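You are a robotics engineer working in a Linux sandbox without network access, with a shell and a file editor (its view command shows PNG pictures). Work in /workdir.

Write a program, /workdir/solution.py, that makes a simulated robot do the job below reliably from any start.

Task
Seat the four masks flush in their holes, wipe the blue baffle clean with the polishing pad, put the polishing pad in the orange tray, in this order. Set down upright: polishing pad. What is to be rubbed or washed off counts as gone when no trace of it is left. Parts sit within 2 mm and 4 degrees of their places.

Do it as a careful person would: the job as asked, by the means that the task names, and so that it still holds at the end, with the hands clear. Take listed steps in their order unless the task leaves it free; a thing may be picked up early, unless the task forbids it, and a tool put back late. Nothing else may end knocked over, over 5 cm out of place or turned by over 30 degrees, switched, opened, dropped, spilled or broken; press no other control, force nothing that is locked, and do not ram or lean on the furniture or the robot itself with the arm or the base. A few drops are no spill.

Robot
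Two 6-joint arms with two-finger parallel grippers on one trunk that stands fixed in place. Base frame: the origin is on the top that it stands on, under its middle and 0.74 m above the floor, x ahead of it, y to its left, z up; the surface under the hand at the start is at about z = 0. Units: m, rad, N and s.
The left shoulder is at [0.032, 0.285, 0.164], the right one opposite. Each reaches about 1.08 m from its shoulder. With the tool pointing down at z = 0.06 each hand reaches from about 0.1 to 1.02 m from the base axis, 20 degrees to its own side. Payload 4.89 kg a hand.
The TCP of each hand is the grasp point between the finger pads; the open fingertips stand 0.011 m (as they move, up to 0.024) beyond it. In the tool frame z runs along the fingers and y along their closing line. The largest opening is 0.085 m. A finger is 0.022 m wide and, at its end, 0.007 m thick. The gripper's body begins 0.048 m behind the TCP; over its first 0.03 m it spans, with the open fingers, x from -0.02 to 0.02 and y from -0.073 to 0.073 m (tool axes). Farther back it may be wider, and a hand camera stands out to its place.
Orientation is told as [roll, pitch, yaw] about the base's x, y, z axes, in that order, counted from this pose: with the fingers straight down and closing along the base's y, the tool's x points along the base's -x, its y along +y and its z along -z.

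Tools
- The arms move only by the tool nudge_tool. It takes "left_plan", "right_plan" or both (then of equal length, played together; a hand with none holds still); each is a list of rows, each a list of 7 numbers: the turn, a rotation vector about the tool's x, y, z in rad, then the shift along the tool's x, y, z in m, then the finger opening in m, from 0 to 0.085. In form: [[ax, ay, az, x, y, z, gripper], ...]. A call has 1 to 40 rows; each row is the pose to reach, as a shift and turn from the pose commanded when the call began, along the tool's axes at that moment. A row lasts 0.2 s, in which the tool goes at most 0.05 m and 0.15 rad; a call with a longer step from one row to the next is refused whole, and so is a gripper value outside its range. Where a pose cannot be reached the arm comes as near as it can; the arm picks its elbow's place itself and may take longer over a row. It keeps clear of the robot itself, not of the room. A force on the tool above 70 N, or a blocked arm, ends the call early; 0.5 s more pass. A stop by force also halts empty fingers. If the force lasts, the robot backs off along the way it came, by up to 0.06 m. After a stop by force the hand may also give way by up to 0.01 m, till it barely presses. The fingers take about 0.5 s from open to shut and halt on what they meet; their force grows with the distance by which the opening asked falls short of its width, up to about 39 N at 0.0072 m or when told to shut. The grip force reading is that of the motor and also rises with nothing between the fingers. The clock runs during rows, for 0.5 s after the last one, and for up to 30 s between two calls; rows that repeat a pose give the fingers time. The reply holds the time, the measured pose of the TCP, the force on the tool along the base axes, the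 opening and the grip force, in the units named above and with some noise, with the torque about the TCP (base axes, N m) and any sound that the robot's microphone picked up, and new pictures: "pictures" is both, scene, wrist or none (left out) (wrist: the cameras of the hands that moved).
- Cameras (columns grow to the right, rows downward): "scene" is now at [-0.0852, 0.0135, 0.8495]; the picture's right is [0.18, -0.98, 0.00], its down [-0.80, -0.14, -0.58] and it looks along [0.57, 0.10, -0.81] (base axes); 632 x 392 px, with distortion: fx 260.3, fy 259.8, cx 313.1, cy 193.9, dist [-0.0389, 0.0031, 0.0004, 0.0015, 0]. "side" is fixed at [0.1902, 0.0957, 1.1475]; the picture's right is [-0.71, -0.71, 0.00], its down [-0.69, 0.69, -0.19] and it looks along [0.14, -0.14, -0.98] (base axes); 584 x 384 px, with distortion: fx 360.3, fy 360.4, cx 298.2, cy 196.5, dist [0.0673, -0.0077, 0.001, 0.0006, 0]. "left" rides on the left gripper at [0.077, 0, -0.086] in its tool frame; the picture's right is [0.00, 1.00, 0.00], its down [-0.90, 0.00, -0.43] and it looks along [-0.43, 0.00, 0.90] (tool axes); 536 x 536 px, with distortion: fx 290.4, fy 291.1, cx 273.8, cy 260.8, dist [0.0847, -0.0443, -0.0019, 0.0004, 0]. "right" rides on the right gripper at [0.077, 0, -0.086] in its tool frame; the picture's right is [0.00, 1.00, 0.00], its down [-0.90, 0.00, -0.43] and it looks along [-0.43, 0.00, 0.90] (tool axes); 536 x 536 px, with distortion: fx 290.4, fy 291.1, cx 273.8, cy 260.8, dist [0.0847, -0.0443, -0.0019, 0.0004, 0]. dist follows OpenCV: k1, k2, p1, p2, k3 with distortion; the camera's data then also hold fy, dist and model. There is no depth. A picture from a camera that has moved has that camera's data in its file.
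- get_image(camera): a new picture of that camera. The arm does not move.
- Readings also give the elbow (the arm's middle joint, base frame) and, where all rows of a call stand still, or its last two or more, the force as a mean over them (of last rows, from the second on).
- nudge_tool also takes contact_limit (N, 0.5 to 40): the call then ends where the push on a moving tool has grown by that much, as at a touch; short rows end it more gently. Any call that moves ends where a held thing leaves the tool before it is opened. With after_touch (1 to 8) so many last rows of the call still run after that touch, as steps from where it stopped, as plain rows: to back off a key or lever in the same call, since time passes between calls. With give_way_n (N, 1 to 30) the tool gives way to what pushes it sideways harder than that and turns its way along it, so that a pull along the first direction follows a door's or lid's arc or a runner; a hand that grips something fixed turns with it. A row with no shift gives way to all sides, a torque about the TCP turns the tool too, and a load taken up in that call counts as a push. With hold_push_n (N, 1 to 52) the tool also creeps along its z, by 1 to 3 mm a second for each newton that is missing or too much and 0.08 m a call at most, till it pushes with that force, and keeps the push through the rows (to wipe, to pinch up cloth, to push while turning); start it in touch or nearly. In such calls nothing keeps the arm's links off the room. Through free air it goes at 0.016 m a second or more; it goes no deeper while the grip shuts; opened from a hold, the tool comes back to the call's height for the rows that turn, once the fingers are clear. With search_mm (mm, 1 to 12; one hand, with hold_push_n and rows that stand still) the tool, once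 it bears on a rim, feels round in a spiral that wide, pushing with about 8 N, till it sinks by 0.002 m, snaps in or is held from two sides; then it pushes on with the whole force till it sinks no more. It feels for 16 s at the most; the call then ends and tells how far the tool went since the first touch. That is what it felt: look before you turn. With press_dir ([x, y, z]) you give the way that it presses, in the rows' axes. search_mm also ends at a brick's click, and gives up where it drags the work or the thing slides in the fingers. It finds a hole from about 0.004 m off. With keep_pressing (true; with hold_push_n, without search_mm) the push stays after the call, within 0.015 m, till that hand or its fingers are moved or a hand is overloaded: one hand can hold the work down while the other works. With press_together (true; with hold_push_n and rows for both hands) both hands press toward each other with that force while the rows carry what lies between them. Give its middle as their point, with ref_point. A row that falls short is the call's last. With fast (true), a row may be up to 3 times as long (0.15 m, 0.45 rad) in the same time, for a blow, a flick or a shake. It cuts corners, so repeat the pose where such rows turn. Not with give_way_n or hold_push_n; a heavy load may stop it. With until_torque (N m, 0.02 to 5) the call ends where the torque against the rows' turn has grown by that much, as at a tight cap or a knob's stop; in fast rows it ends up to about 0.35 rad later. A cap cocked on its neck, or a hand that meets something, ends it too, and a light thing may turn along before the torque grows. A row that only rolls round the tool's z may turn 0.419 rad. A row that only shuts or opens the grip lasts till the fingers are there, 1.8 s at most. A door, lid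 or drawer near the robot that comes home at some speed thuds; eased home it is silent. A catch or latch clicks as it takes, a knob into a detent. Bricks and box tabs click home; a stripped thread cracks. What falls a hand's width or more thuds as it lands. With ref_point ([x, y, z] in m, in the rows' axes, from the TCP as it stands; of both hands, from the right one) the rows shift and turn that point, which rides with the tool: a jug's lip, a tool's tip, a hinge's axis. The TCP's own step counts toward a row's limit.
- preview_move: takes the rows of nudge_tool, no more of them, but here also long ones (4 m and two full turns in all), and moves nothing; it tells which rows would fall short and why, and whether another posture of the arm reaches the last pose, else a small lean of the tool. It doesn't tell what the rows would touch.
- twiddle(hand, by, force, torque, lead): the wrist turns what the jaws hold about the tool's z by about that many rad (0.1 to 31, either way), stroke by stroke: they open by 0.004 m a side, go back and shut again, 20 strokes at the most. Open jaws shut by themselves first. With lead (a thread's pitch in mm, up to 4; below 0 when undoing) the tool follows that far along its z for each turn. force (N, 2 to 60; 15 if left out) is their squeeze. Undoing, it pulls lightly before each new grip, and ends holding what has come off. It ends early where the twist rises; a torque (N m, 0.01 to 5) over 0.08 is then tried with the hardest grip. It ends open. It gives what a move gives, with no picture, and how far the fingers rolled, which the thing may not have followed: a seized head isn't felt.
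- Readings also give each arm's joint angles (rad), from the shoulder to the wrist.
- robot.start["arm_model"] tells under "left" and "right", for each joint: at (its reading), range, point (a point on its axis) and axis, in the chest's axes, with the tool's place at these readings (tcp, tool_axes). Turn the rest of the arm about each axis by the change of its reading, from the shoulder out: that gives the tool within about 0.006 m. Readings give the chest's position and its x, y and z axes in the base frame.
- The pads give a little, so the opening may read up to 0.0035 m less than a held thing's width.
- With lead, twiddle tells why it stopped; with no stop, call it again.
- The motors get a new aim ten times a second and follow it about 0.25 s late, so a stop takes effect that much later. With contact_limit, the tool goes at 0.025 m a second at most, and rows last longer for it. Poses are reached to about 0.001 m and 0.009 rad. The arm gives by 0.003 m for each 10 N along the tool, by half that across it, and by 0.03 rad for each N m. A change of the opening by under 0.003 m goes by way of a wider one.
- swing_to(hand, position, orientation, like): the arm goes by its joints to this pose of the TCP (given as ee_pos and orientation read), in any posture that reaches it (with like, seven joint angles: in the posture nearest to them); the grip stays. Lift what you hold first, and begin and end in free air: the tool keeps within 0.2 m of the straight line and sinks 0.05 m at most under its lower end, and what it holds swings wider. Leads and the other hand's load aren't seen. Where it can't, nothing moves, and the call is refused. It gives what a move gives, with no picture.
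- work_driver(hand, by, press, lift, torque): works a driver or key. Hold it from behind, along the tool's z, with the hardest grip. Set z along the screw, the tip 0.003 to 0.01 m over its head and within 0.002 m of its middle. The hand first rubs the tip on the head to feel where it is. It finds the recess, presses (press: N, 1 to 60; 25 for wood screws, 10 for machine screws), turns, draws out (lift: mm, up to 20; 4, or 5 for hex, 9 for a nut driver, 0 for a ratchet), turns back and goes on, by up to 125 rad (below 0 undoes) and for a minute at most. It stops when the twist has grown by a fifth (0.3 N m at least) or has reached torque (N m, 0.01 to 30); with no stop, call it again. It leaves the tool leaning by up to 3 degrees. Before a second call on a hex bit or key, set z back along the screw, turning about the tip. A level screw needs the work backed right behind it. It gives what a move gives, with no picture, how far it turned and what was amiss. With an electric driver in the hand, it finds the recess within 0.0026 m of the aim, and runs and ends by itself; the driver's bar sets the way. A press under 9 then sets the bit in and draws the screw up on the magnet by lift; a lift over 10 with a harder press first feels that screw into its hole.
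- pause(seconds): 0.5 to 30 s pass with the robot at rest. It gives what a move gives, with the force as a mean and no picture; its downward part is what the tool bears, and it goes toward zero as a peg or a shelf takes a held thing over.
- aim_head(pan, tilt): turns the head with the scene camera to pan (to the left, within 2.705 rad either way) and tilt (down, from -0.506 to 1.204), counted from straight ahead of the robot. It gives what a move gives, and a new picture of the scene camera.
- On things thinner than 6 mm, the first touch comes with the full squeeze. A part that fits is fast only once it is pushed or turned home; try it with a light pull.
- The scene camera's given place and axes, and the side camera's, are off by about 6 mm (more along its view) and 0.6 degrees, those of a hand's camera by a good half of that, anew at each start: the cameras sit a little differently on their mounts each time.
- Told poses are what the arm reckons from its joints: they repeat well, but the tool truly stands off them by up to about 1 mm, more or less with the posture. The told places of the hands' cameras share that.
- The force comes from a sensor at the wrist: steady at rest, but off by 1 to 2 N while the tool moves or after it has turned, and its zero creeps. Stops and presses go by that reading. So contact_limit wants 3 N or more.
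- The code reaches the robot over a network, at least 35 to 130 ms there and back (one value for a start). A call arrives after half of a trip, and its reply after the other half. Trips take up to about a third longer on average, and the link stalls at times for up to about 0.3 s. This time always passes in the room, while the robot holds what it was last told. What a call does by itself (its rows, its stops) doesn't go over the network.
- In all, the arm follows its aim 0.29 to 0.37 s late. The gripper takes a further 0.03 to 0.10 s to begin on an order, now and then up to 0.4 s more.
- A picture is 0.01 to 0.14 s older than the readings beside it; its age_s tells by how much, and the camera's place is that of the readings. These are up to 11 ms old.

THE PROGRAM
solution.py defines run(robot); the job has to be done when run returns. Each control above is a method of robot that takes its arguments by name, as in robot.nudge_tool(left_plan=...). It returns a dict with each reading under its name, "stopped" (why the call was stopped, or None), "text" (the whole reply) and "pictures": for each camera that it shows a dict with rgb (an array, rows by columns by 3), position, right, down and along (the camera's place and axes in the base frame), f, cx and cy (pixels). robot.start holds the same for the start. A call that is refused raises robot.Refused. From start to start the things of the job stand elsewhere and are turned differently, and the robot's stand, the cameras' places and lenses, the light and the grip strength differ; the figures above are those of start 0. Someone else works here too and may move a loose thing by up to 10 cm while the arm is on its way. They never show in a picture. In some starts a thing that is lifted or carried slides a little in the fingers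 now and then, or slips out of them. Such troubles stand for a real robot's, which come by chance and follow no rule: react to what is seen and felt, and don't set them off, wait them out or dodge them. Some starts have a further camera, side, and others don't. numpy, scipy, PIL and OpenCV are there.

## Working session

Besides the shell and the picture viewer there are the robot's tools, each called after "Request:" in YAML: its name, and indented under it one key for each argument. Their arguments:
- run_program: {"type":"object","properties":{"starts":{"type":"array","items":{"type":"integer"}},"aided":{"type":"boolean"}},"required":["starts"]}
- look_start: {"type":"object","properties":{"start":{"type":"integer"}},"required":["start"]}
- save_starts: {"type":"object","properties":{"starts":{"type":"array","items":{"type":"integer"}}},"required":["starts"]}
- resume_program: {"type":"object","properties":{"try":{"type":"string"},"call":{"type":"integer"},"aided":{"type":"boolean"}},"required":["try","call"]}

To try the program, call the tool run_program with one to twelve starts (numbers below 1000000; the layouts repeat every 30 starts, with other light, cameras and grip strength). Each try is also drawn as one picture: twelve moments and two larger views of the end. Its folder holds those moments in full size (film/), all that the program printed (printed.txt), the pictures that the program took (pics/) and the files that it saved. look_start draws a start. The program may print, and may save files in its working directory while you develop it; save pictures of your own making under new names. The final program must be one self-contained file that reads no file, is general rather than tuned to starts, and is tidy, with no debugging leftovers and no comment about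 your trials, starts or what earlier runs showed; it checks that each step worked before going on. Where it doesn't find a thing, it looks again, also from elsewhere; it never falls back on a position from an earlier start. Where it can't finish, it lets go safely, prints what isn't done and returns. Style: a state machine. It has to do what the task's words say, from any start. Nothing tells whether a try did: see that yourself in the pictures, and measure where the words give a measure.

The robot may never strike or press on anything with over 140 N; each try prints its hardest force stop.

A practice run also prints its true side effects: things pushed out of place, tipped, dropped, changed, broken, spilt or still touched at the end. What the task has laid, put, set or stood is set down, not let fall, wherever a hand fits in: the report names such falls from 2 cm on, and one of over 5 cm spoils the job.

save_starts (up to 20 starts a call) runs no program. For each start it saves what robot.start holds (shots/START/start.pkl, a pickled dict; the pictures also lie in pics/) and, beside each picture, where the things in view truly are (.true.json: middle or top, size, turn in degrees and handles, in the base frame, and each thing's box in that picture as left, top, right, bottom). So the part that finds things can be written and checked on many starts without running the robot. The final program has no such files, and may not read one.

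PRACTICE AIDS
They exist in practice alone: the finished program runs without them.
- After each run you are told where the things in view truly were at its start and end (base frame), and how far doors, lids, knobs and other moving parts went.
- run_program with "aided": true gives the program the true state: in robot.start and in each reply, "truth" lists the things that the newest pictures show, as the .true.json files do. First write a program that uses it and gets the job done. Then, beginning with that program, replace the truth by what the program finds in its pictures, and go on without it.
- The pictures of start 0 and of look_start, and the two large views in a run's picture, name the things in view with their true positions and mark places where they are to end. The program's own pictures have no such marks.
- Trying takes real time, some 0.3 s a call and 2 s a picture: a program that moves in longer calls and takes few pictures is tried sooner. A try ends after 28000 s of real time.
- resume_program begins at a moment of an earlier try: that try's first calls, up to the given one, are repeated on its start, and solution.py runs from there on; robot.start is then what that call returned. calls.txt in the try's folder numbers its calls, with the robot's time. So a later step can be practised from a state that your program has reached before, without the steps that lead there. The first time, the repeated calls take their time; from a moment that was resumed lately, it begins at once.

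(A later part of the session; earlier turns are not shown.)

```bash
        shape, offset, turn = self.grip
        axes, pose = (self.axes, self.pose) if pose is None else (hand_axes(pose), pose)
        ahead, _, normal = (axes @ turn).T
        return Thing(shape, np.r_[pose[:3] + axes @ offset, np.arctan2(ahead[1], ahead[0]),
                                  -np.arcsin(normal[1]), np.arcsin(normal[0])])

    def rows(self, path):
        tcp, axes = self.reading("ee_pos"), self.axes
        return [[*Rotation.from_matrix(axes.T @ hand_axes(pose)).as_rotvec().tolist(),
                 *((drawn_back(pose, GRIP_AHEAD)[:3] - tcp) @ axes).tolist(), float(self.opening)]
                for pose in path]

    def follow(self, path, **options):
        """Plays the poses, one a row. Tells whether a touch that was asked for ended it."""
        path = list(path)
        while path:
            swing = np.linalg.norm(np.array(path[:40])[:, 3:] - self.pose[3:], axis=1)
            count = max(int(np.argmax(np.r_[swing, np.inf] > 2.0)), 1)
            stopped = self.link.nudge(**{f"{self.name}_plan": self.rows(path[:count])}, **options)
            self.yaw, path = path[count - 1][3], path[count:]
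            if self.grip and self.reading("width") < 0.006:
                raise Trouble(f"the {self.grip[0].name} has left the fingers")
            if stopped and ("contact_limit" in options or "search_mm" in options):
                return True
            if stopped:
                raise Trouble(f"the {self.name} arm was {stopped}")
        return False

    def move(self, pose, step=0.02, rest=0, **options):
        return self.follow([*stepped([self.pose, pose], step), *[pose] * rest], **options)

    def set_fingers(self, opening):
        self.opening = opening
        if opening:
            self.grip = None
        self.move(self.pose, rest=3)

    def press(self, path, force, **options):
        """Plays the poses while pushing straight down."""
        self.follow(path, hold_push_n=force, press_dir=(-self.axes[2]).tolist(), **options)

    def can_follow(self, path):
        path = path[np.unique(np.linspace(0, len(path) - 1, 40).round().astype(int))]
        reply = self.link.robot.preview_move(**{f"{self.name}_plan": self.rows(path)})
        return "fall short" not in reply["text"]

    def look(self):
        picture = self.link.robot.get_image(camera=self.name)["pictures"][self.name]
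        tcp, axes = self.reading("ee_pos"), self.axes
        return View(picture, self.camera, [tcp + part @ axes.T for part in self.blinds()])

    def blinds(self):
        """Convex bodies round the gripper's parts, in the tool's axes."""
        half = float(self.reading("width")) / 2
        tip = 0.0255 - 0.0125 * (half / 0.0425) ** 2.5
        pad = itertools.product((-0.0125, 0.0125), (half - 0.0005, half + 0.012), (tip - 0.04, tip))
        link = [(x, y, z) for x in (-0.021, 0.021) for y, z in (
            (half, tip - 0.036), (half + 0.032, tip - 0.036), (0.078, -0.07), (0.004, -0.07))]
        palm = itertools.product((-0.036, 0.036), (-0.04, 0.04), (-0.075, -0.056))
        finger = [np.array(list(pad)), np.array(link)]
        return [*finger, *(part * [1, -1, 1] for part in finger), np.array(list(palm))]

    def hand_balls(self, pose, opening):
        fingers = [balls([0, s * (opening / 2 + 0.002), 0.013], [0, s * (opening / 2 + 0.02), -0.035],
                         0.011, 4) for s in (-1, 1)]
        local = np.vstack([HAND_BALLS, *fingers])
        return np.c_[(local[:, :3] - GRIP_AHEAD * UP) @ hand_axes(pose).T + pose[:3], local[:, 3]]

    def limbs(self, pose):
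        """Balls round the shoulder and upper arm, the forearm and the wrist; None out of reach."""
        axes = hand_axes(pose)
        wrist = drawn_back(pose, GRIP_AHEAD + WRIST_TO_TCP)[:3]
        span = apart(wrist, self.base)
        if span < WRIST_SIDE + 0.02:
            return None
        heading = np.arctan2(*(wrist - self.base)[1::-1]) + self.side * np.arcsin(WRIST_SIDE / span)
        ahead = np.array([np.cos(heading), np.sin(heading), 0.0])
        inward = self.side * np.array([ahead[1], -ahead[0], 0.0])
        link = (ahead @ axes[:, 2]) * UP - axes[2, 2] * ahead
        link /= np.linalg.norm(link)
        knuckle = wrist - WRIST_LINK * link
        cuff = knuckle - WRIST_SIDE * inward
        length = np.linalg.norm(cuff - self.base)
        twisted = abs(pose[3] - heading) > np.pi or link @ axes[:, 0] > 0.96
        if twisted or not 0.125 < length < UPPER_ARM + FOREARM - 0.01:
            return None
        rise = np.arctan2((cuff - self.base)[2], (cuff - self.base) @ ahead) + np.arccos(
            (length ** 2 + UPPER_ARM ** 2 - FOREARM ** 2) / (2 * length * UPPER_ARM))
        elbow = self.base + UPPER_ARM * (np.cos(rise) * ahead + np.sin(rise) * UP)
        body = np.vstack([balls(self.base - 0.14 * UP, self.base, 0.076, 1),
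                          balls(self.base - 0.1 * UP, self.base + 0.02 * UP, 0.06, 6),
                          balls(self.base + 0.038 * inward, self.base + 0.158 * inward, 0.06, 7),
                          balls(self.base + 0.138 * inward, elbow + 0.138 * inward, 0.05, 20)])
        forearm = np.vstack([balls(elbow, elbow + 0.14 * inward, 0.065, 3), balls(elbow, cuff, 0.04, 12)])
        return body, forearm, np.vstack([balls(cuff - 0.02 * inward, knuckle, 0.04, 6),
                                         balls(knuckle - 0.01 * link, wrist + 0.01 * link, 0.04, 5),
                                         balls(wrist - 0.02 * axes[:, 2], wrist + 0.06 * axes[:, 2], 0.04, 4)])


class Bench:
    """What stands where, and the ways of a hand between it."""

    def __init__(self):
        self.baffle = None                 # x, y, yaw
        self.loose = []
        self.seated = []

    def on_baffle(self, point, margin=0.0):
        local = turned(np.asarray(point)[:2] - self.baffle[:2], -self.baffle[2])
        return bool((np.abs(local) < BAFFLE_SIZE / 2 + margin).all())

    def blocks(self, without=None):
        found = [[0, 0, 0, 9, 9, 0, 0]]
        if self.baffle is not None:
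            found.append([*self.baffle, *(BAFFLE_SIZE / 2 + 0.013), 0, BAFFLE_TOP])
        for thing in self.loose + self.seated:
            if thing is not without:
                found.extend(thing.blocks())
        return np.array(found, float)

    @staticmethod
    def headroom(discs, blocks, margin):
        """The least height of level discs (x, y, z, radius) over what stands under them."""
        dx, dy = (discs[:, None, k] - blocks[:, k] for k in (0, 1))
        c, s = np.cos(blocks[:, 2]), np.sin(blocks[:, 2])
        away = np.hypot(np.maximum(np.abs(c * dx + s * dy) - blocks[:, 3], 0),
                        np.maximum(np.abs(c * dy - s * dx) - blocks[:, 4], 0)) - blocks[:, 5]
        return (discs[:, 2:3] - blocks[:, 6])[away < discs[:, 3:] + margin].min()

    def hand_headroom(self, arm, pose, opening, blocks, margin):
        discs = arm.hand_balls(pose, opening)
        discs[:, 2] -= discs[:, 3]
        return self.headroom(discs, blocks, margin)

    def intrusion(self, spheres):
        """How deep balls reach into the wedge behind the baffle, where the leaflet leans."""
        if self.baffle is None:
            return 0.0
        x, y = turned(spheres[:, :2] - self.baffle[:2], -self.baffle[2]).T
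        z, radius = spheres[:, 2], spheres[:, 3]
        face = (x - BAFFLE_SIZE[0] / 2 - 0.015) * 0.88 - z * 0.47
        depth = np.minimum.reduce([face, TALL - z, 0.31 - np.abs(y + self.baffle[1])])
        return max((depth + radius).max(), 0.0)

    def room(self, arm, pose):
        """The arm's gap to itself (below 0 where it can't go), and its reach into the wedge."""
        limbs = arm.limbs(pose)
        if limbs is None:
            return -1.0, 1.0
        body, forearm, wrist = limbs
        hand = arm.hand_balls(pose, 0.04)
        moving = np.vstack([hand, wrist, forearm])
        if (moving[:, 0] + moving[:, 3]).max() > BENCH_AHEAD or (
                np.abs(moving[:, 1]) + moving[:, 3]).max() > BENCH_ASIDE:
            return -1.0, 1.0
        gap = min(gap_between(np.vstack([hand[:len(HAND_BALLS)], wrist]), body),
                  gap_between(hand, forearm))
        return gap, self.intrusion(moving)

    def in_the_open(self, arm, pose, keep_lean):
        """The pose, drawn away from the arm's own base and from what stands behind the baffle."""
        pose = pose.copy()
        span = apart(pose, arm.base)
        pose[:2] = arm.base[:2] + (pose[:2] - arm.base[:2]) * max(0.29 / span, 1)
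        if self.baffle is not None:
            pose[0] = min(pose[0], self.baffle[0] + 0.06)
        if not keep_lean:
            pose[2], pose[4] = max(pose[2], 0.12), 0.0
        return pose

    def route(self, arm, start, goal, keep_lean=False):
        """Corners of a way on which the arm has as much room as at its ends, or None."""
        ends = [self.room(arm, pose) for pose in (start, goal)]
        least_gap = min(OWN_BODY_GAP + 0.012, min(gap for gap, _ in ends) - 0.002)
        deepest = max(depth for _, depth in ends) + 0.002
        leave, arrive = (self.in_the_open(arm, pose, keep_lean) for pose in (start, goal))
        ways = [[], [leave], [arrive], [leave, arrive],
                [np.r_[leave[:3], start[3:]], np.r_[arrive[:3], goal[3:]]],
                [np.r_[leave[:3], start[3:]], leave, arrive, np.r_[arrive[:3], goal[3:]]]]
        options = []
        for rank, between in enumerate(ways):
            corners = [start, *between, goal]
            gaps, depths = np.array([self.room(arm, pose) for pose in stepped(corners, 0.025)]).T
            if gaps.min() >= least_gap and depths.max() <= deepest:
                if not depths.any():
                    return corners
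                options.append((depths.sum() + 0.003 * rank, rank, corners))
        return min(options)[2] if options else None

    def path(self, arm, corners):
        """Rows along the corners, raised wherever the hand or its load has to clear something."""
        path = stepped(corners, 0.015 if arm.grip else 0.03)
        blocks = self.blocks()
        for pose in path[:-1]:
            lack = 0.012 - self.hand_headroom(arm, pose, max(arm.opening, 0.03), blocks, 0.02)
            if arm.grip:
                load = arm.load(pose)
                low = load.pose[2] - load.shape.thickness - load.shape.radius * np.sin(load.tilt)
                disc = np.array([[*load.pose[:2], low, load.shape.radius]])
                lack = max(lack, 0.011 - self.headroom(disc, blocks, 0.02))
            pose[2] += max(lack, 0.0)
        return stepped([corners[0], *path], 0.02 if arm.grip else 0.04, 0.12)


E
cat > src/d_job.py <<'E'
# ---------------------------------------------------------------- the job

class State(Enum):
    READY = auto()
    FIND_BAFFLE = auto()
    CALIBRATE = auto()
    CHOOSE = auto()
    LOCATE = auto()
    APPROACH = auto()
    GRIP = auto()
    CARRY = auto()
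    ALIGN = auto()
    SEAT = auto()
    CHECK_SEAT = auto()
    WIPE = auto()
    CHECK_WIPE = auto()
    STOW = auto()
    CHECK_STOW = auto()
    CHECK_ALL = auto()
    RECOVER = auto()
    GIVE_UP = auto()
    DONE = auto()


MOST_VISITS = 10                           # of one state within one step of the job
LYING = np.array([0.01, 0.01, 0.004, 0.3, 0.1, 0.1])
HELD = np.array([0.01, 0.01, 0.005, 0.3, 0.15, 0.15])
LOOKOUTS = [(0.24, 0.30), (0.42, 0.33), (0.26, 0.06), (0.2, 0.17), (0.32, 0.46), (0.5, 0.42)]


class Job:
    """The state machine. Each state is the method of its name and returns the next one."""

    def __init__(self, robot):
        self.link = Link(robot)
        self.arms = [Arm(self.link, "right"), Arm(self.link, "left")]
        self.arm = self.arms[0]
        self.bench = Bench()
        self.holes = None
        self.filled = {}                   # hole's number -> the mask seen seated in it
        self.hole = None                   # number of the hole that is being filled
        self.shape = None                  # what is being fetched
        self.target = None
        self.grasp = None
        self.place_yaw = 0.0
        self.bad_grasps = []
        self.dirt = None
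        self.clean = False
        self.stowed = False
        self.visits = Counter()

    def run(self):
        state = State.READY
        while state is not State.DONE:
            self.visits[state, self.hole] += 1
            if self.visits[state, self.hole] > MOST_VISITS:
                state = State.GIVE_UP
            try:
                state = getattr(self, state.name.lower())()
            except (Trouble, self.link.robot.Refused) as trouble:
                print(f"{state.name.lower()}: {trouble}")
                state = State.DONE if state is State.GIVE_UP else State.RECOVER
        self.report()

    def report(self):
        undone = [f"a {shape.name} is not seated" for k, shape in enumerate(MASKS)
                  if k not in self.filled]
        undone += ["the baffle is not wiped clean"] * (not self.clean)
        undone += ["the pad is not upright in the tray"] * (not self.stowed)
        print("Not done: " + "; ".join(undone) if undone else
              "Done: masks seated, baffle clean, pad upright in the tray.")

    # ---- getting about

    def use(self, arm):
        """Sends the other arm home, out of this one's way."""
        if arm is not self.arm:
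            self.travel(self.arm.home)
            self.arm = arm

    def arm_near(self, point):
        return min(self.arms, key=lambda arm: apart(arm.base, point) - 0.15 * (arm is self.arm))

    def travel(self, *goals):
        corners = [self.arm.pose]
        for goal in goals:
            leg = self.bench.route(self.arm, corners[-1], goal, keep_lean=bool(self.arm.grip))
            if leg is None:
                raise Trouble(f"no free way for the {self.arm.name} arm")
            corners += leg[1:]
        self.arm.follow([*self.bench.path(self.arm, corners), corners[-1], corners[-1]])

    def look_at(self, point, distance, yaw=0.0, lean=GAZE):
        """Takes a picture of the point, from farther off or aslant if the arm needs the room."""
        outward = np.arctan2(*(np.asarray(point)[:2] - self.arm.base[:2])[::-1])
        stances = [(yaw, lean), (yaw, 0.0), (outward, 0.35), (outward, -0.2), (outward, 0.55)]
        for farther, stance in itertools.product((0.0, 0.06, 0.12, 0.2), stances):
            pose = looking_at(point, distance + farther, *stance)
            gap, depth = self.bench.room(self.arm, pose)
            if gap > OWN_BODY_GAP + 0.012 and not depth and self.bench.route(
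                    self.arm, self.arm.pose, pose):
                self.travel(pose)
                return self.arm.look()
        raise Trouble("no place to look from")

    # ---- keeping track of things

    def detect(self, view, shape):
        """Loose things of that shape in the view, on the bench or on the baffle."""
        found = []
        for floor in (0.0,) if shape is TRAY else (0.0, BAFFLE_TOP):
            height = view.origin[2] - floor
            grid = Grid(view.origin, min(1.1 * height, 0.4), floor + shape.thickness,
                        0.002 if height > 0.2 else 0.0012)
            like, seen = view.flatten(view.likeness(shape.colour), grid)
            for k, hole in enumerate(self.holes):
                if (k in self.filled) == (shape.colour == "wood"):
                    like = like * ~self.shadow(view, hole, grid)
            for thing in match(grid, like, seen, shape, count=3):
                over = self.bench.on_baffle(thing.pose, 0.02 if floor else -0.02)
                if thing.score > 0.55 and over == bool(floor):
                    found.append(thing)
        kept = []
        for thing in sorted(found, key=lambda thing: -thing.score):
            if any(apart(thing.pose, other.pose) < shape.radius for other in kept):
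                continue
            if shape is not TRAY:
                fit = refine(thing, [view], LYING)
                if fit.score < 0.5 or not has_knob(view, fit):
                    continue
                thing = Thing(shape, fit.pose, thing.score + fit.score)
            kept.append(thing)
        return kept

    @staticmethod
    def shadow(view, hole, grid):
        """The part of the grid that is in line with a hole."""
        image = np.zeros(view.free.shape, np.uint8)
        points, normals = sampled(hole.shape.outline, 32)
        pixels = view.project(placed(points + 0.002 * normals, hole.pose))
        cv2.fillConvexPoly(image, cv2.convexHull(np.clip(pixels, -9000, 9000).astype(np.int32)), 1)
        return view.flatten(image, grid)[0] > 0.5

    def note(self, view):
        """Brings the list of loose things up to date with a picture; returns those in it."""
        fresh = []
        wanted = {MASKS[k] for k in range(len(MASKS)) if k not in self.filled} | {PAD, TRAY}
        for shape in (WOOFER, TWEETER, PORT, PAD, TRAY):
            if shape in wanted:
                fresh += self.detect(view, shape)

        def outdated(old):
            rim = placed(sampled(old.shape.outline, 16)[0], old.pose)
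            return view.sees(rim).all() or any(
                new.shape is old.shape and apart(new.pose, old.pose) < 0.11 for new in fresh)

        self.bench.loose = fresh + [old for old in self.bench.loose if not outdated(old)]
        return fresh

    def known(self, shape):
        return max((thing for thing in self.bench.loose if thing.shape is shape),
                   key=lambda thing: thing.score, default=None)

    def search(self, shape):
        """Looks the bench over, with either hand, until a thing of that shape shows."""
        for arm in sorted(self.arms, key=lambda arm: arm is not self.arm):
            self.use(arm)
            for x, y in LOOKOUTS:
                self.note(self.look_at([x, arm.side * y, 0.0], 0.4))
                if self.known(shape):
                    return

    def baffle_grid(self):
        return Grid(self.bench.baffle, BAFFLE_SIZE / 2 - 0.006, self.holes[0].pose[2], 0.001,
                    self.bench.baffle[2])

    # ---- states: getting ready

    def ready(self):
        for arm in self.arms:
            arm.move(np.r_[arm.pose[:2], max(arm.pose[2], SAFE_HEIGHT), arm.pose[3:]])
            arm.move(arm.home, step=0.04)
        return State.FIND_BAFFLE

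    def find_baffle(self):
        self.use(self.arms[0])
        for spot in ((0.3, 0.0), (0.3, -0.2), (0.35, 0.12), (0.45, 0.0)):
            for _ in range(2):
                view = self.look_at([*spot, 0.0], 0.42)
                baffle, whole = find_baffle(view)
                self.holes = find_holes(view, baffle) if whole else None
                if self.holes:
                    self.bench.baffle = baffle
                    return State.CALIBRATE
                if baffle is None:
                    break
                spot = baffle[:2]
        raise Trouble("the baffle and its four holes are not to be seen")

    def calibrate(self):
        """Calibrates one hand's camera, and has that hand look over its side of the bench."""
        arm = next(arm for arm in self.arms if arm.holes is None)
        self.use(arm)
        middle = np.r_[self.bench.baffle[:2], BAFFLE_TOP]
        vary = 0.1 * (self.visits[State.CALIBRATE, None] - 1)
        views = [self.look_at(middle, distance, -arm.side * (yaw + vary), lean)
                 for distance, yaw, lean in ((0.33, 0.0, GAZE), (0.19, -0.2, 0.4),
                                             (0.22, 1.2, 0.6), (0.2, 2.2, GAZE))]
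        holes = calibrate(views, self.holes)
        if holes[0].score < 0.75:
            arm.camera.mount = np.zeros(6)
            raise Trouble("the views of the holes do not agree")
        arm.holes = self.holes = holes
        baffle, whole = find_baffle(views[0])
        if whole and self.dirt is None:
            self.bench.baffle = baffle
        dirt = find_dirt(views, self.baffle_grid(), holes)[0]
        self.dirt = dirt if self.dirt is None else dirt & ndimage.binary_dilation(self.dirt, iterations=5)
        x, y = LOOKOUTS[0]
        self.note(self.look_at([x, arm.side * y, 0.0], 0.4))
        return State.CHOOSE

    def choose(self):
        """Picks the next step of the job."""
        if self.holes is None:
            return State.READY
        if any(arm.holes is None for arm in self.arms):
            return State.CALIBRATE
        empty = [k for k in range(len(MASKS)) if k not in self.filled]
        if not empty:
            self.hole, self.shape = None, PAD
            return State.CHECK_ALL if self.clean and self.stowed else State.LOCATE
        if self.hole not in empty:
            self.shape = MASKS[empty[0]]
            mask = self.known(self.shape)
            source = mask.pose if mask else self.arm.base
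            self.hole = max((k for k in empty if MASKS[k] is self.shape),
                            key=lambda k: apart(self.holes[k].pose, source))
        return State.LOCATE

    # ---- states: picking up

    def locate(self):
        if not self.known(self.shape):
            self.search(self.shape)
        thing = self.known(self.shape)
        if thing is None:
            raise Trouble(f"the {self.shape.name} is not to be seen")
        tray = self.known(TRAY) if self.shape is PAD else None
        self.use(self.arm_near((tray or thing).pose))
        fresh = self.note(self.look_at(thing.pose, 0.28))
        self.target = min((new for new in fresh if new.shape is self.shape),
                          key=lambda new: apart(new.pose, thing.pose), default=None)
        if self.target is None:
            self.bench.loose = [old for old in self.bench.loose if old is not thing]
            return State.LOCATE
        return State.APPROACH

    @staticmethod
    def grasp_pose(thing, yaw, lean):
        """The fingers round the knob, their tips just clear of the plate."""
        normal = thing_axes(thing.pose)[:, 2]
        slope = np.abs(normal @ hand_axes([0, 0, 0, yaw, lean]))
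        height = slope @ [FINGER_HALF, 0.025, TIP_AHEAD] + (0.011 if thing.shape is PAD else 0.0025)
        return np.r_[thing.pose[:3] + height * normal, yaw, lean]

    def approach_opening(self, thing, yaw):
        across = turned(thing.shape.knob, thing.pose[3] - yaw)[:, 1]
        return float(np.ptp(across)) + 0.02

    def strain(self, pose):
        """How unwelcome a pose is for want of room; infinite where the arm cannot take it."""
        gap, depth = self.bench.room(self.arm, pose)
        if gap < OWN_BODY_GAP - 0.004:
            return np.inf
        return 40 * max(OWN_BODY_GAP + 0.016 - gap, 0) + 60 * depth

    def place_options(self, thing, grasp):
        """Cost and hand pose for each way of holding the thing, so gripped, over its place."""
        if thing.shape is PAD:
            spot = np.r_[self.bench.baffle[:2], BAFFLE_TOP + PAD.thickness]
            yaws = -self.arm.side * np.array([0.0, 0.8, 1.57])
        else:
            spot = self.arm.holes[self.hole].pose
            turn = wrapped(spot[3] - thing.pose[3], thing.shape.period)
            yaws = grasp[3] + turn + (thing.shape.period or 0.5) * np.arange(-2, 3)
        poses = [np.r_[spot[:3] + grasp[:3] - thing.pose[:3], yaw, grasp[4]] for yaw in yaws]
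        return sorted(((self.strain(pose) + 0.15 * abs(pose[3] - grasp[3]), pose) for pose in poses),
                      key=lambda option: option[0])

    def grasp_options(self, thing):
        """Cost, grasp and pose over the place for the ways of taking a thing, best first."""
        if thing.shape.has_bar:
            turns = [(thing.pose[3] + k * np.pi / 2 + skew, 0.5 * (k % 2) + 4 * abs(skew))
                     for k in range(-5, 5) for skew in (0, -0.13, 0.13, -0.26, 0.26, -0.45, 0.45)]
        else:
            turns = [(yaw, 0.0) for yaw in np.radians(np.arange(-195, 196, 15))]
        liked_lean = {PAD: 0.0, WOOFER: 0.26}.get(thing.shape, 0.44)
        blocks = self.bench.blocks(without=thing)
        options = []
        for (yaw, cost), lean in itertools.product(turns, np.radians(
                [-30, -20, 0, 15, 25, 32, 38, 44, 50])):
            if abs(yaw) > 3.8:
                continue
            grasp = self.grasp_pose(thing, yaw, lean)
            cost += self.strain(grasp)
            if cost == np.inf:
                continue
            cost += self.strain(shifted(drawn_back(grasp, 0.03), 0.01 * UP))
            room = self.bench.hand_headroom(self.arm, grasp, self.approach_opening(thing, yaw), blocks, 0.004)
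            cost += 400 * max(0.003 - room, 0) + 1.5 * abs(lean - liked_lean) + 1.5 * (lean < 0)
            cost += 0.15 * abs(yaw + 0.4 * self.arm.side)
            cost += 2 * sum(apart(bad, grasp) < 0.02 and np.abs(bad[3:] - grasp[3:]).max() < 0.2
                            for bad in self.bad_grasps)
            options += [(cost + extra, grasp, place)
                        for extra, place in self.place_options(thing, grasp)[:2] if cost + extra < np.inf]
        return sorted(options, key=lambda option: option[0])

    def approach(self):
        """Brings the open hand up to the thing and sees that it still lies there."""
        arm, thing = self.arm, self.target
        for _, grasp, place in self.grasp_options(thing)[:60]:
            hover = shifted(drawn_back(grasp, 0.05), 0.015 * UP)
            corners = self.bench.route(arm, arm.pose, hover)
            if (corners and self.bench.route(arm, drawn_back(grasp, 0.02), shifted(place, 0.02 * UP), True)
                    and arm.can_follow(stepped([*corners, grasp], 0.04))):
                break
        else:
            raise Trouble(f"the {thing.shape.name} is out of reach")
        self.travel(hover)
        near = [new for new in self.note(arm.look())
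                if new.shape is thing.shape and apart(new.pose, thing.pose) < 0.008
                and abs(wrapped(new.pose[3] - thing.pose[3], thing.shape.period)) < 0.15]
        if not near:
            print(f"the {thing.shape.name} is not where it was seen; looking again")
            self.note(self.look_at(thing.pose, 0.36))
            return State.LOCATE
        self.target = near[0]
        turn = wrapped(self.target.pose[3] - thing.pose[3], thing.shape.period)
        self.grasp = self.grasp_pose(self.target, grasp[3] + turn * thing.shape.has_bar, grasp[4])
        return State.GRIP

    def grip(self):
        arm, thing, grasp = self.arm, self.target, self.grasp
        self.bad_grasps.append(grasp)
        arm.opening = self.approach_opening(thing, grasp[3])
        arm.move(drawn_back(grasp, 0.045 if thing.shape is PAD else 0.035), step=0.008, rest=1)
        arm.move(grasp, step=0.005, contact_limit=8.0)
        if np.linalg.norm((arm.pose - grasp)[:3]) > 0.005:
            raise Trouble(f"the fingers did not get round the {thing.shape.name}")
        arm.set_fingers(0.0)
        sizes = np.ptp(thing.shape.knob, axis=0)
        if not sizes.min() - 0.004 < arm.reading("width") < sizes.max() + 0.004:
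            raise Trouble(f"the fingers did not shut on the {thing.shape.name}")
        self.bad_grasps.pop()
        arm.take(thing)
        self.bench.loose.remove(thing)
        self.stowed = self.stowed and thing.shape is not PAD
        arm.move(shifted(drawn_back(arm.pose, 0.002), 0.012 * UP), step=0.005, rest=2)
        return self.holding()

    def holding(self):
        """The state that goes on with what the hand holds."""
        if self.shape is not PAD:
            return State.CARRY
        return State.STOW if self.clean else State.WIPE

    # ---- states: seating a mask

    def measure_load(self):
        """Sees how the held mask sits in the fingers."""
        arm = self.arm
        view, guess = arm.look(), arm.load()
        shape = guess.shape
        fit = refine(guess, [view], HELD)
        if fit.score < 0.85:
            grid = Grid(guess.pose, shape.radius + 0.035, guess.pose[2], 0.001)
            yaws = guess.pose[3] + np.arange(-0.6, 0.61, 0.06) if shape.period else None
            rough = match(grid, *view.flatten(view.likeness(shape.colour), grid), shape, yaws, 0.25)[0]
            fit = max(fit, refine(rough, [view], HELD, (14, 10, 6, 4, 2.5)), key=lambda one: one.score)
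        if fit.score < 0.6:
            raise Trouble(f"the {shape.name} is not clearly seen in the fingers")
        arm.take(fit)
        view.hide(placed(at_height(1.1 * shape.outline, 0.0), fit.pose))
        return view

    def hand_for(self, spot, near_yaw):
        """The hand pose that holds the load level at the spot (x, y, z, yaw)."""
        shape, offset, turn = self.arm.grip
        pose = np.array([0, 0, 0, near_yaw, np.arctan2(turn[0, 2], -turn[2, 2])])
        if shape.period:
            pose[3] += wrapped(spot[3] - self.arm.load(pose).pose[3], shape.period)
        return shifted(pose, spot[:3] - hand_axes(pose) @ offset)

    def over_hole(self, height):
        """The hand pose with the mask's underside that high over the baffle."""
        hole = self.arm.holes[self.hole]
        return self.hand_for(shifted(hole.pose, (height + hole.shape.thickness) * UP), self.place_yaw)

    def carry(self):
        """Takes the mask low over the baffle's plain strip to its hole."""
        arm = self.arm
        self.note(self.measure_load())
        for cost, place in self.place_options(arm.load(), arm.pose):
            self.place_yaw = place[3]
            goal = self.over_hole(0.012)
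            strip = shifted(goal, [*turned([-0.085, 0.0], self.bench.baffle[2]), 0.0])
            for goals in ([strip, goal], [goal])[apart(arm.pose, goal) < 0.085:]:
                if cost < np.inf and all(self.strain(b) < np.inf and self.bench.route(arm, a, b, True)
                                         for a, b in zip([arm.pose, *goals], goals)):
                    self.travel(*goals)
                    return State.ALIGN
        raise Trouble(f"the {self.shape.name} cannot be brought to its hole in this grip")

    def align(self):
        """Centres the mask just over its hole, by what the camera sees of it."""
        arm = self.arm
        for _ in range(6):
            self.measure_load()
            goal = self.over_hole(0.003)
            off = goal - arm.pose
            if np.hypot(*off[:2]) < 0.0006 and abs(off[2]) < 0.002 and np.abs(off[3:]).max() < 0.02:
                break
            if self.strain(goal) == np.inf:
                raise Trouble(f"the {self.shape.name} has turned too far in the fingers")
            arm.move(goal, step=0.005, rest=2)
        return State.SEAT

    def seat(self):
        """Lowers the mask until it bears, pushes it home and lets go."""
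        arm = self.arm
        top = arm.holes[self.hole].pose[2]
        over, home = self.over_hole(0.002), self.over_hole(-0.009)
        arm.follow([over, *stepped([over, home], 0.001)], contact_limit=TOUCH)
        if arm.load().pose[2] - top > 0.0018:
            print(f"the {self.shape.name} bears on the rim; feeling for the hole")
            arm.press([arm.pose] * 3, SEAT_PUSH, search_mm=3)
        else:
            arm.press([arm.pose] * 6, SEAT_PUSH)
        proud = arm.load().pose[2] - top
        if proud > 0.002 and self.visits[State.SEAT, self.hole] % 3:
            arm.move(shifted(arm.pose, 0.018 * UP), step=0.004, rest=2)
            return State.ALIGN
        self.let_go(SEAT_PUSH)
        return State.CHECK_SEAT

    def let_go(self, push):
        """Eases the push, opens the fingers and draws the hand clear."""
        arm = self.arm
        if push:
            arm.move(shifted(arm.pose, 0.8 * GIVE * push * UP))
        arm.set_fingers(min(float(arm.reading("width")) + 0.016, WIDE_OPEN))
        arm.move(shifted(drawn_back(arm.pose, 0.035), 0.02 * UP), step=0.012)
        arm.opening = WIDE_OPEN

    def seated_mask(self, number, views):
        """The mask in that hole if it sits flush and true there, else None."""
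        hole = self.arm.holes[number]
        mask = refine(hole, views, LYING, (4, 3, 2.5))
        off = mask.pose - hole.pose
        flush = (mask.score > 0.6 and all(has_knob(view, mask) for view in views)
                 and np.hypot(*off[:2]) < 0.0016 and abs(off[2]) < 0.0015
                 and mask.tilt * mask.shape.radius < 0.0018
                 and abs(wrapped(off[3], mask.shape.period)) < 0.06)
        return mask if flush else None

    def views_of_hole(self, number):
        yaw = np.clip(-self.arm.side * self.arm.pose[3], 0.0, 2.2) * -self.arm.side
        return [self.look_at(self.arm.holes[number].pose, 0.18, yaw, lean) for lean in (0.4, -0.1)]

    def check_seat(self):
        views = self.views_of_hole(self.hole)
        mask = self.seated_mask(self.hole, views)
        if mask:
            self.filled[self.hole] = mask
            self.bench.seated = list(self.filled.values())
        else:
            print(f"the {self.shape.name} does not sit flush; taking it up again")
            self.note(views[-1])
        return State.CHOOSE

    # ---- states: wiping

    def strokes(self):
        """Overlapping lanes along the baffle that cover the dirt and keep off the knobs."""
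        grid = self.baffle_grid()
        limit = BAFFLE_SIZE / 2 - 0.018
        labels, count = ndimage.label(ndimage.binary_dilation(self.dirt, iterations=15))
        strokes = []
        for label in range(1, count + 1):
            spots = grid.local[self.dirt & (labels == label)]
            low, high = spots.min(axis=0), spots.max(axis=0)
            inset = np.array([min(0.01, (high - low)[0] / 2 - 0.004), -0.02])
            low, high = np.clip([low + inset, high - inset], -limit, limit)
            lanes = np.linspace(low[0], high[0], int(np.ceil((high - low)[0] / 0.014)) + 1)
            ends = [low[1], high[1]][::int(-self.arm.side)]
            corners = [np.array([x, y, 0, 0, 0]) for x in lanes for y in (*ends, ends[0])]
            points = turned(stepped([corners[0], *corners], 0.012)[:, :2], self.bench.baffle[2])
            points += self.bench.baffle[:2]
            free = cdist(points, [hole.pose[:2] for hole in self.holes]).min(axis=1) > 0.047
            strokes += [points[part] for part in ndimage.find_objects(ndimage.label(free)[0])]
        return strokes

    def set_down(self, spot, floor):
        """Lowers the load on a floor of about that height until it bears."""
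        arm = self.arm
        rest = np.r_[spot[:2], floor + arm.grip[0].thickness, arm.load().pose[3]]
        down = self.hand_for(rest, arm.pose[3])
        if not arm.move(shifted(down, -0.008 * UP), step=0.002, contact_limit=TOUCH):
            raise Trouble(f"the {self.shape.name} met nothing to stand on")

    def bring_pad(self, spot, height):
        """Carries the pad over the spot, with its underside at that height."""
        poses = [self.hand_for(np.r_[spot[:2], height + PAD.thickness], -self.arm.side * yaw)
                 for yaw in (0.0, 0.4, 0.8, 1.2, 1.57, -0.4)]
        self.travel(min(poses, key=lambda pose: self.strain(pose) + 0.1 * abs(pose[3])))

    def wipe(self):
        arm = self.arm
        top = arm.holes[0].pose[2]
        for stroke in self.strokes():
            self.bring_pad(stroke[0], top + 0.014)
            self.set_down(stroke[0], top)
            arm.press([arm.pose] * 4, WIPE_PUSH)
            offset = arm.pose[:2] - stroke[0]
            for part in np.array_split(stroke, len(stroke) // 25 + 1):
                arm.press([np.r_[point + offset, arm.pose[2:]] for point in part], WIPE_PUSH)
            arm.move(shifted(arm.pose, 0.018 * UP), step=0.006)
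        return State.CHECK_WIPE

    def look_past_pad(self):
        view, pad = self.arm.look(), self.arm.load()
        view.hide(placed(np.vstack([at_height(circle(0.035), z) for z in (-0.02, 0.01)]), pad.pose))
        view.hide(placed(np.vstack([at_height(circle(0.022), z) for z in (0.0, 0.05)]), pad.pose))
        return view

    def check_wipe(self):
        """Looks at the wiped lacquer from several places, the pad still in hand."""
        grid = self.baffle_grid()
        middle = grid.xy[self.dirt].mean(axis=0) if self.dirt.any() else self.bench.baffle[:2]
        views = []
        for aside in (-0.05, 0.0, 0.05):
            self.bring_pad(middle + [0.055, aside * self.arm.side], BAFFLE_TOP + 0.04)
            views.append(self.look_past_pad())
        self.dirt = find_dirt(views, grid, self.arm.holes)[0]
        self.clean = not self.dirt.any()
        return self.holding()

    # ---- states: putting the pad away

    def stow(self):
        arm = self.arm
        tray = self.known(TRAY)
        spots = [(tray.pose[:2] + [0.03, 0.0], 0.04)] if tray else []
        spots += [((x + 0.06, arm.side * y), 0.2) for x, y in LOOKOUTS[:3]]
        for spot, height in spots:
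            self.bring_pad(spot, height)
            trays = self.detect(self.look_past_pad(), TRAY)
            if trays:
                break
        else:
            raise Trouble("the orange tray is not to be seen")
        tray = trays[0]
        self.bench.loose = [tray] + [old for old in self.bench.loose if old.shape is not TRAY]
        self.bring_pad(tray.pose, TRAY.thickness + 0.014)
        self.set_down(tray.pose, TRAY_FLOOR)
        arm.press([arm.pose] * 4, WIPE_PUSH)
        self.let_go(WIPE_PUSH)
        self.target = tray
        return State.CHECK_STOW

    def check_stow(self):
        views = [self.look_at(self.target.pose, 0.25, 0.0, lean) for lean in (-0.15, GAZE)]
        self.note(views[-1])
        pad, tray = self.known(PAD), self.known(TRAY) or self.target
        if pad:
            pad = refine(pad, views, LYING)
            inside = np.abs(turned(pad.pose[:2] - tray.pose[:2], -tray.pose[3])).max() < 0.025
            self.stowed = inside and pad.tilt < 0.15 and pad.pose[2] < TRAY_FLOOR + PAD.thickness + 0.006
        if not self.stowed:
            print("the pad does not stand in the tray; taking it up again")
        return State.CHOOSE

    def check_all(self):
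        """With the hands empty: the masks are still in place, and no dirt is left anywhere."""
        middle = np.r_[self.bench.baffle[:2], BAFFLE_TOP]
        views = [self.look_at(middle + [ahead, aside * self.arm.side, 0], 0.29)
                 for ahead, aside in ((-0.03, -0.07), (0.03, 0.0), (-0.03, 0.07))]
        self.dirt = find_dirt(views, self.baffle_grid(), self.arm.holes)[0]
        self.clean = not self.dirt.any()
        for number in list(self.filled):
            seeing = [view for view in views if view.sees(self.holes[number].pose[None, :3] + 0.024 * UP)[0]]
            if not (seeing and self.seated_mask(number, seeing)
                    or self.seated_mask(number, self.views_of_hole(number))):
                print(f"the {MASKS[number].name} has come out of its seat")
                del self.filled[number]
        self.bench.seated = list(self.filled.values())
        if not self.clean or len(self.filled) < len(MASKS):
            return State.CHOOSE
        self.travel(self.arm.home)
        return State.DONE

    # ---- states: after trouble

    def recover(self):
        """Gets the hand clear, and goes on from what it then holds or sees."""
        arm = self.arm
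        last = arm.load() if arm.grip else None
        self.link.readings = self.link.robot.pause(seconds=0.8)
        if arm.grip and arm.reading("width") > 0.006:
            arm.move(shifted(arm.pose, 0.01 * UP), step=0.005, rest=2)
            return self.holding()
        arm.grip = None
        if arm.pose[2] < 0.15:
            self.let_go(0.0)
        arm.opening = WIDE_OPEN
        if last:
            self.note(self.look_at(np.r_[last.pose[:2], 0.0], 0.33))
        return State.CHOOSE

    def give_up(self):
        """Stands what is held on whatever is under it, and takes the hand away."""
        arm = self.arm
        if arm.grip:
            arm.grip = None
            arm.move(shifted(arm.pose, -arm.pose[2] * UP), step=0.003, contact_limit=TOUCH)
        self.let_go(0.0)
        self.travel(arm.home)
        return State.DONE


def run(robot):
    Job(robot).run()
E
cat > src/z_debug.py <<'E'


# ======== practice harness
import pickle as _pk, time as _tm, traceback as _tb
np.set_printoptions(precision=4, suppress=True, linewidth=220)
_META = []; _J = {}
def _truth(shape, pose):
    ts = [t for t in _J.get('truth') or [] if t['name'] == shape.name and 'centre' in t]
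    if not ts: return ''
    t = min(ts, key=lambda t: apart(t['centre'], pose))
    return f" TRUE {t['centre']} yaw {t['yaw']+90} tilt {t['tilt']}"
def _fmt(t):
    p = t.pose
    return f"{t.shape.name[:5]} {(p[:3]*1000).round(1)} {np.degrees(p[3:]).round(1)} s{t.score:.2f}"
def _wrap(cls, name, after=None, before=None):
    f = getattr(cls, name) if isinstance(cls, type) else cls[name]
    def g(*a, **k):
        if before: before(*a, **k)
        r = f(*a, **k)
        if after: after(r, *a, **k)
        return r
    if isinstance(cls, type): setattr(cls, name, g)
    else: cls[name] = g
def _st(name):
    def b(job):
        _J['state'] = name
        print(f"[{job.link.readings['t']:.0f}s cpu{_tm.process_time()-_J['t0']:.0f} c{_J['n']} v{len(_META)}] {name.upper()} {job.arm.name}")
    return b
for _s in State:
    if _s is not State.DONE: _wrap(Job, _s.name.lower(), before=_st(_s.name.lower()))
def _look(view, arm):
    job = _J['job']
    _META.append(dict(call=_J['n'], arm=arm.name, state=_J['state'], mount=arm.camera.mount.copy(), white=arm.camera.white.copy(),
        readings={k: v for k, v in arm.link.readings.items() if k not in ('pictures', 'text', 'truth')}, truth=_J.get('truth'),
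        grip=(arm.grip[0].name,) + arm.grip[1:] if arm.grip else None, holes=[h.pose for h in arm.holes or job.holes or []], baffle=job.bench.baffle, filled=list(job.filled), hole=job.hole))
_wrap(Arm, 'look', _look)
_wrap(Job, 'note', lambda r, *a: print('   note', ' | '.join(_fmt(t) for t in r)))
_wrap(Job, 'approach', lambda r, j: r is State.GRIP and print('   grasp', j.grasp[:3], np.degrees(j.grasp[3:]).round(), 'room', np.round(j.bench.room(j.arm, j.grasp), 3), _truth(j.shape, j.grasp)))
def _refine(r, thing, views, slack, *a):
    if slack is HELD: print('   held', _fmt(r), 'd', ((r.pose - thing.pose)[:3] * 1000).round(1), np.degrees((r.pose - thing.pose)[3:]).round(1), _truth(r.shape, r.pose))
    elif _J['state'].startswith('check') and (len(views) > 1 or a): print('   CHECK', _fmt(r), 'd', ((r.pose - thing.pose)[:3] * 1000).round(1), _truth(r.shape, r.pose))
_wrap(globals(), 'refine', _refine)
_wrap(globals(), 'calibrate', lambda r, v, h: print('   mount', (v[0].camera.mount * 1000).round(1), ' | '.join(_fmt(t) for t in r)))
_wrap(globals(), 'find_dirt', lambda r, v, g, h: print('   dirt', r[0].sum(), 'judged', r[1].sum(), *((g.xy[r[0]].min(0), g.xy[r[0]].max(0)) if r[0].any() else ())))
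def _nudge(r, link, **k):
    opts = {a: b for a, b in k.items() if not a.endswith('plan') and a != 'press_dir'}
    arm = _J['job'].arm
    extra = [l for l in link.readings['text'].split('\n') if 'sound' in l or 'heard' in l or 'short' in l or 'search' in l]
    if opts or r or extra:
        print('   nudge', opts, 'F', arm.reading('force'), 'w', arm.reading('width'), _fmt(arm.load()) if arm.grip else arm.pose, (r or '')[:60 if 'as much as was asked' in (r or '') else 300], extra or '')
_wrap(Link, 'nudge', _nudge)
class _Spy:
    def __init__(s, r): s._r = r
    def __getattr__(s, n):
        f = getattr(s._r, n)
        if n in ('start', 'Refused'): return f
        def g(**k):
            _J['n'] += 1
            r = f(**k)
            if n == 'get_image': _J['truth'] = r.get('truth')
            if n == 'preview_move' and 'fall short' in r['text']: print('   preview', r['text'][:150])
            return r
        return g
def run(robot):
    _J.update(t0=_tm.process_time(), n=0)
    _J['job'] = Job(_Spy(robot))
    try: _J['job'].run()
    except Exception: print(_tb.format_exc()); raise
    finally:
        _pk.dump(_META, open('meta.pkl', 'wb'))
E
cat >> src/z_debug.py <<'E'
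        open('log.txt', 'w').write('\n'.join(_LOG) + '\n')
        _print(_LOG[-1][-300:])
_LOG = []; _print = print
def print(*a): _LOG.append(' '.join(str(x) for x in a))
E
cat > mk.sh <<'E'
#!/bin/bash
cd /workdir
cat src/a_parts.py src/b_vision.py src/c_arm.py src/d_job.py > core.py
if [ "$1" = final ]; then cp core.py solution.py; else cat core.py src/z_debug.py $1 > solution.py; fi
python3 -c "import solution"
E
chmod +x mk.sh; ./mk.sh
cat > t1.py <<'E'
from core import *
import pickle,time
from mont import mont
from truth import things
np.set_printoptions(precision=4,suppress=True,linewidth=200)
class R:
    start=pickle.load(open('shots/0/start.pkl','rb'))
    def get_image(s,camera): return {'pictures':{camera:s.cur}}
def mkview(job,s):
    arm=[a for a in job.arms if a.name==s['hand']][0]; job.link.readings=s['last']; job.link.robot.cur=s; return arm.look()
def fmt(t): return f"{t.shape.name[:5]} {(t.pose[:3]*1000).round(1)} {np.degrees(t.pose[3:]).round(1)} s{t.score:.2f}"
job=Job(R()); S=pickle.load(open('runs/004_start0/shots.pkl','rb'))
V=[mkview(job,s) for s in S]
b,w=find_baffle(V[0]); print(b,w); H=find_holes(V[0],b); print([fmt(h) for h in H])
t=time.time(); H=calibrate([V[i] for i in (0,5,4,2)],H); print(time.time()-t,V[0].camera.mount,[fmt(h) for h in H])
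job.holes=H; job.bench.baffle=b
V=[mkview(job,s) for s in S]
for i in (0,13,14,15):
    t=time.time(); print(i,[fmt(x) for x in job.note(V[i])],time.time()-t)
g=job.baffle_grid(); d,j=find_dirt([V[i] for i in (0,5,4,2)],g,H); print(d.sum(),g.xy[d].min(0),g.xy[d].max(0))
print(fmt(refine(Thing(TWEETER,np.array([.345,.065,.036,0,0,0])),[V[18]],HELD)), fmt(refine(Thing(TWEETER,np.array([.24,-.255,.046,.6,0,0])),[V[17]],HELD)))
ims=[]
W=pickle.load(open('runs/006_start7/shots.pkl','rb'))
for s,v in [(S[i],V[i]) for i in (15,17)]+[(W[0],mkview(job,W[0]))]:
    im=cv2.convertScaleAbs(s['rgb'][...,::-1],alpha=1.5); cv2.drawContours(im,cv2.findContours(v.free,cv2.RETR_LIST,cv2.CHAIN_APPROX_NONE)[0],-1,(0,255,0),1); ims.append(im)
mont(ims,'v/a.png',3,1)
E
python3 t1.py
```

```text
/dev/vda        252G  1.8G   80G   3% /
[0.3107 0.0358 0.    ] True
['woofe [332.7 -45.7  23. ] [0. 0. 0.] s0.94', 'woofe [332.7 161.3  23. ] [0. 0. 0.] s0.94', 'tweet [332.7  57.8  23. ] [0. 0. 0.] s0.92', 'port  [ 332.7 -135.7   23. ] [0. 0. 0.] s0.87']
0.4130136966705322 [-0.003  -0.0012 -0.0056  0.0012  0.0012  0.0018] ['woofe [330.3 -48.   22.9] [-0.4  0.   0. ] s1.00', 'woofe [330.5 161.7  22.9] [0.6 0.  0. ] s1.00', 'tweet [330.4  56.9  22.9] [0.1 0.  0. ] s1.00', 'port  [ 330.  -139.9   22.9] [-0.1  0.   0. ] s1.00']
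0 [] 2.6950511932373047
13 ['tweet [ 240.2 -255.     5.7] [34.7 -0.7  1.1] s1.97'] 1.644430160522461
14 ['tweet [ 240. -255.    6.] [34.8 -0.1  0.1] s1.97'] 1.7107059955596924
15 ['tweet [ 240.2 -255.1    5.5] [34.8  1.2 -1.2] s1.97', 'port  [ 241.8 -384.5    4.8] [156.3  -4.   -1.1] s1.75'] 1.7567098140716553
7075 [ 0.2092 -0.1612] [0.4122 0.2148]
tweet [345.3  64.8  36.2] [-0.9  3.  -1.6] s1.00 tweet [ 239.8 -254.6   47.1] [34.5 -0.5  0.2] s0.93
```

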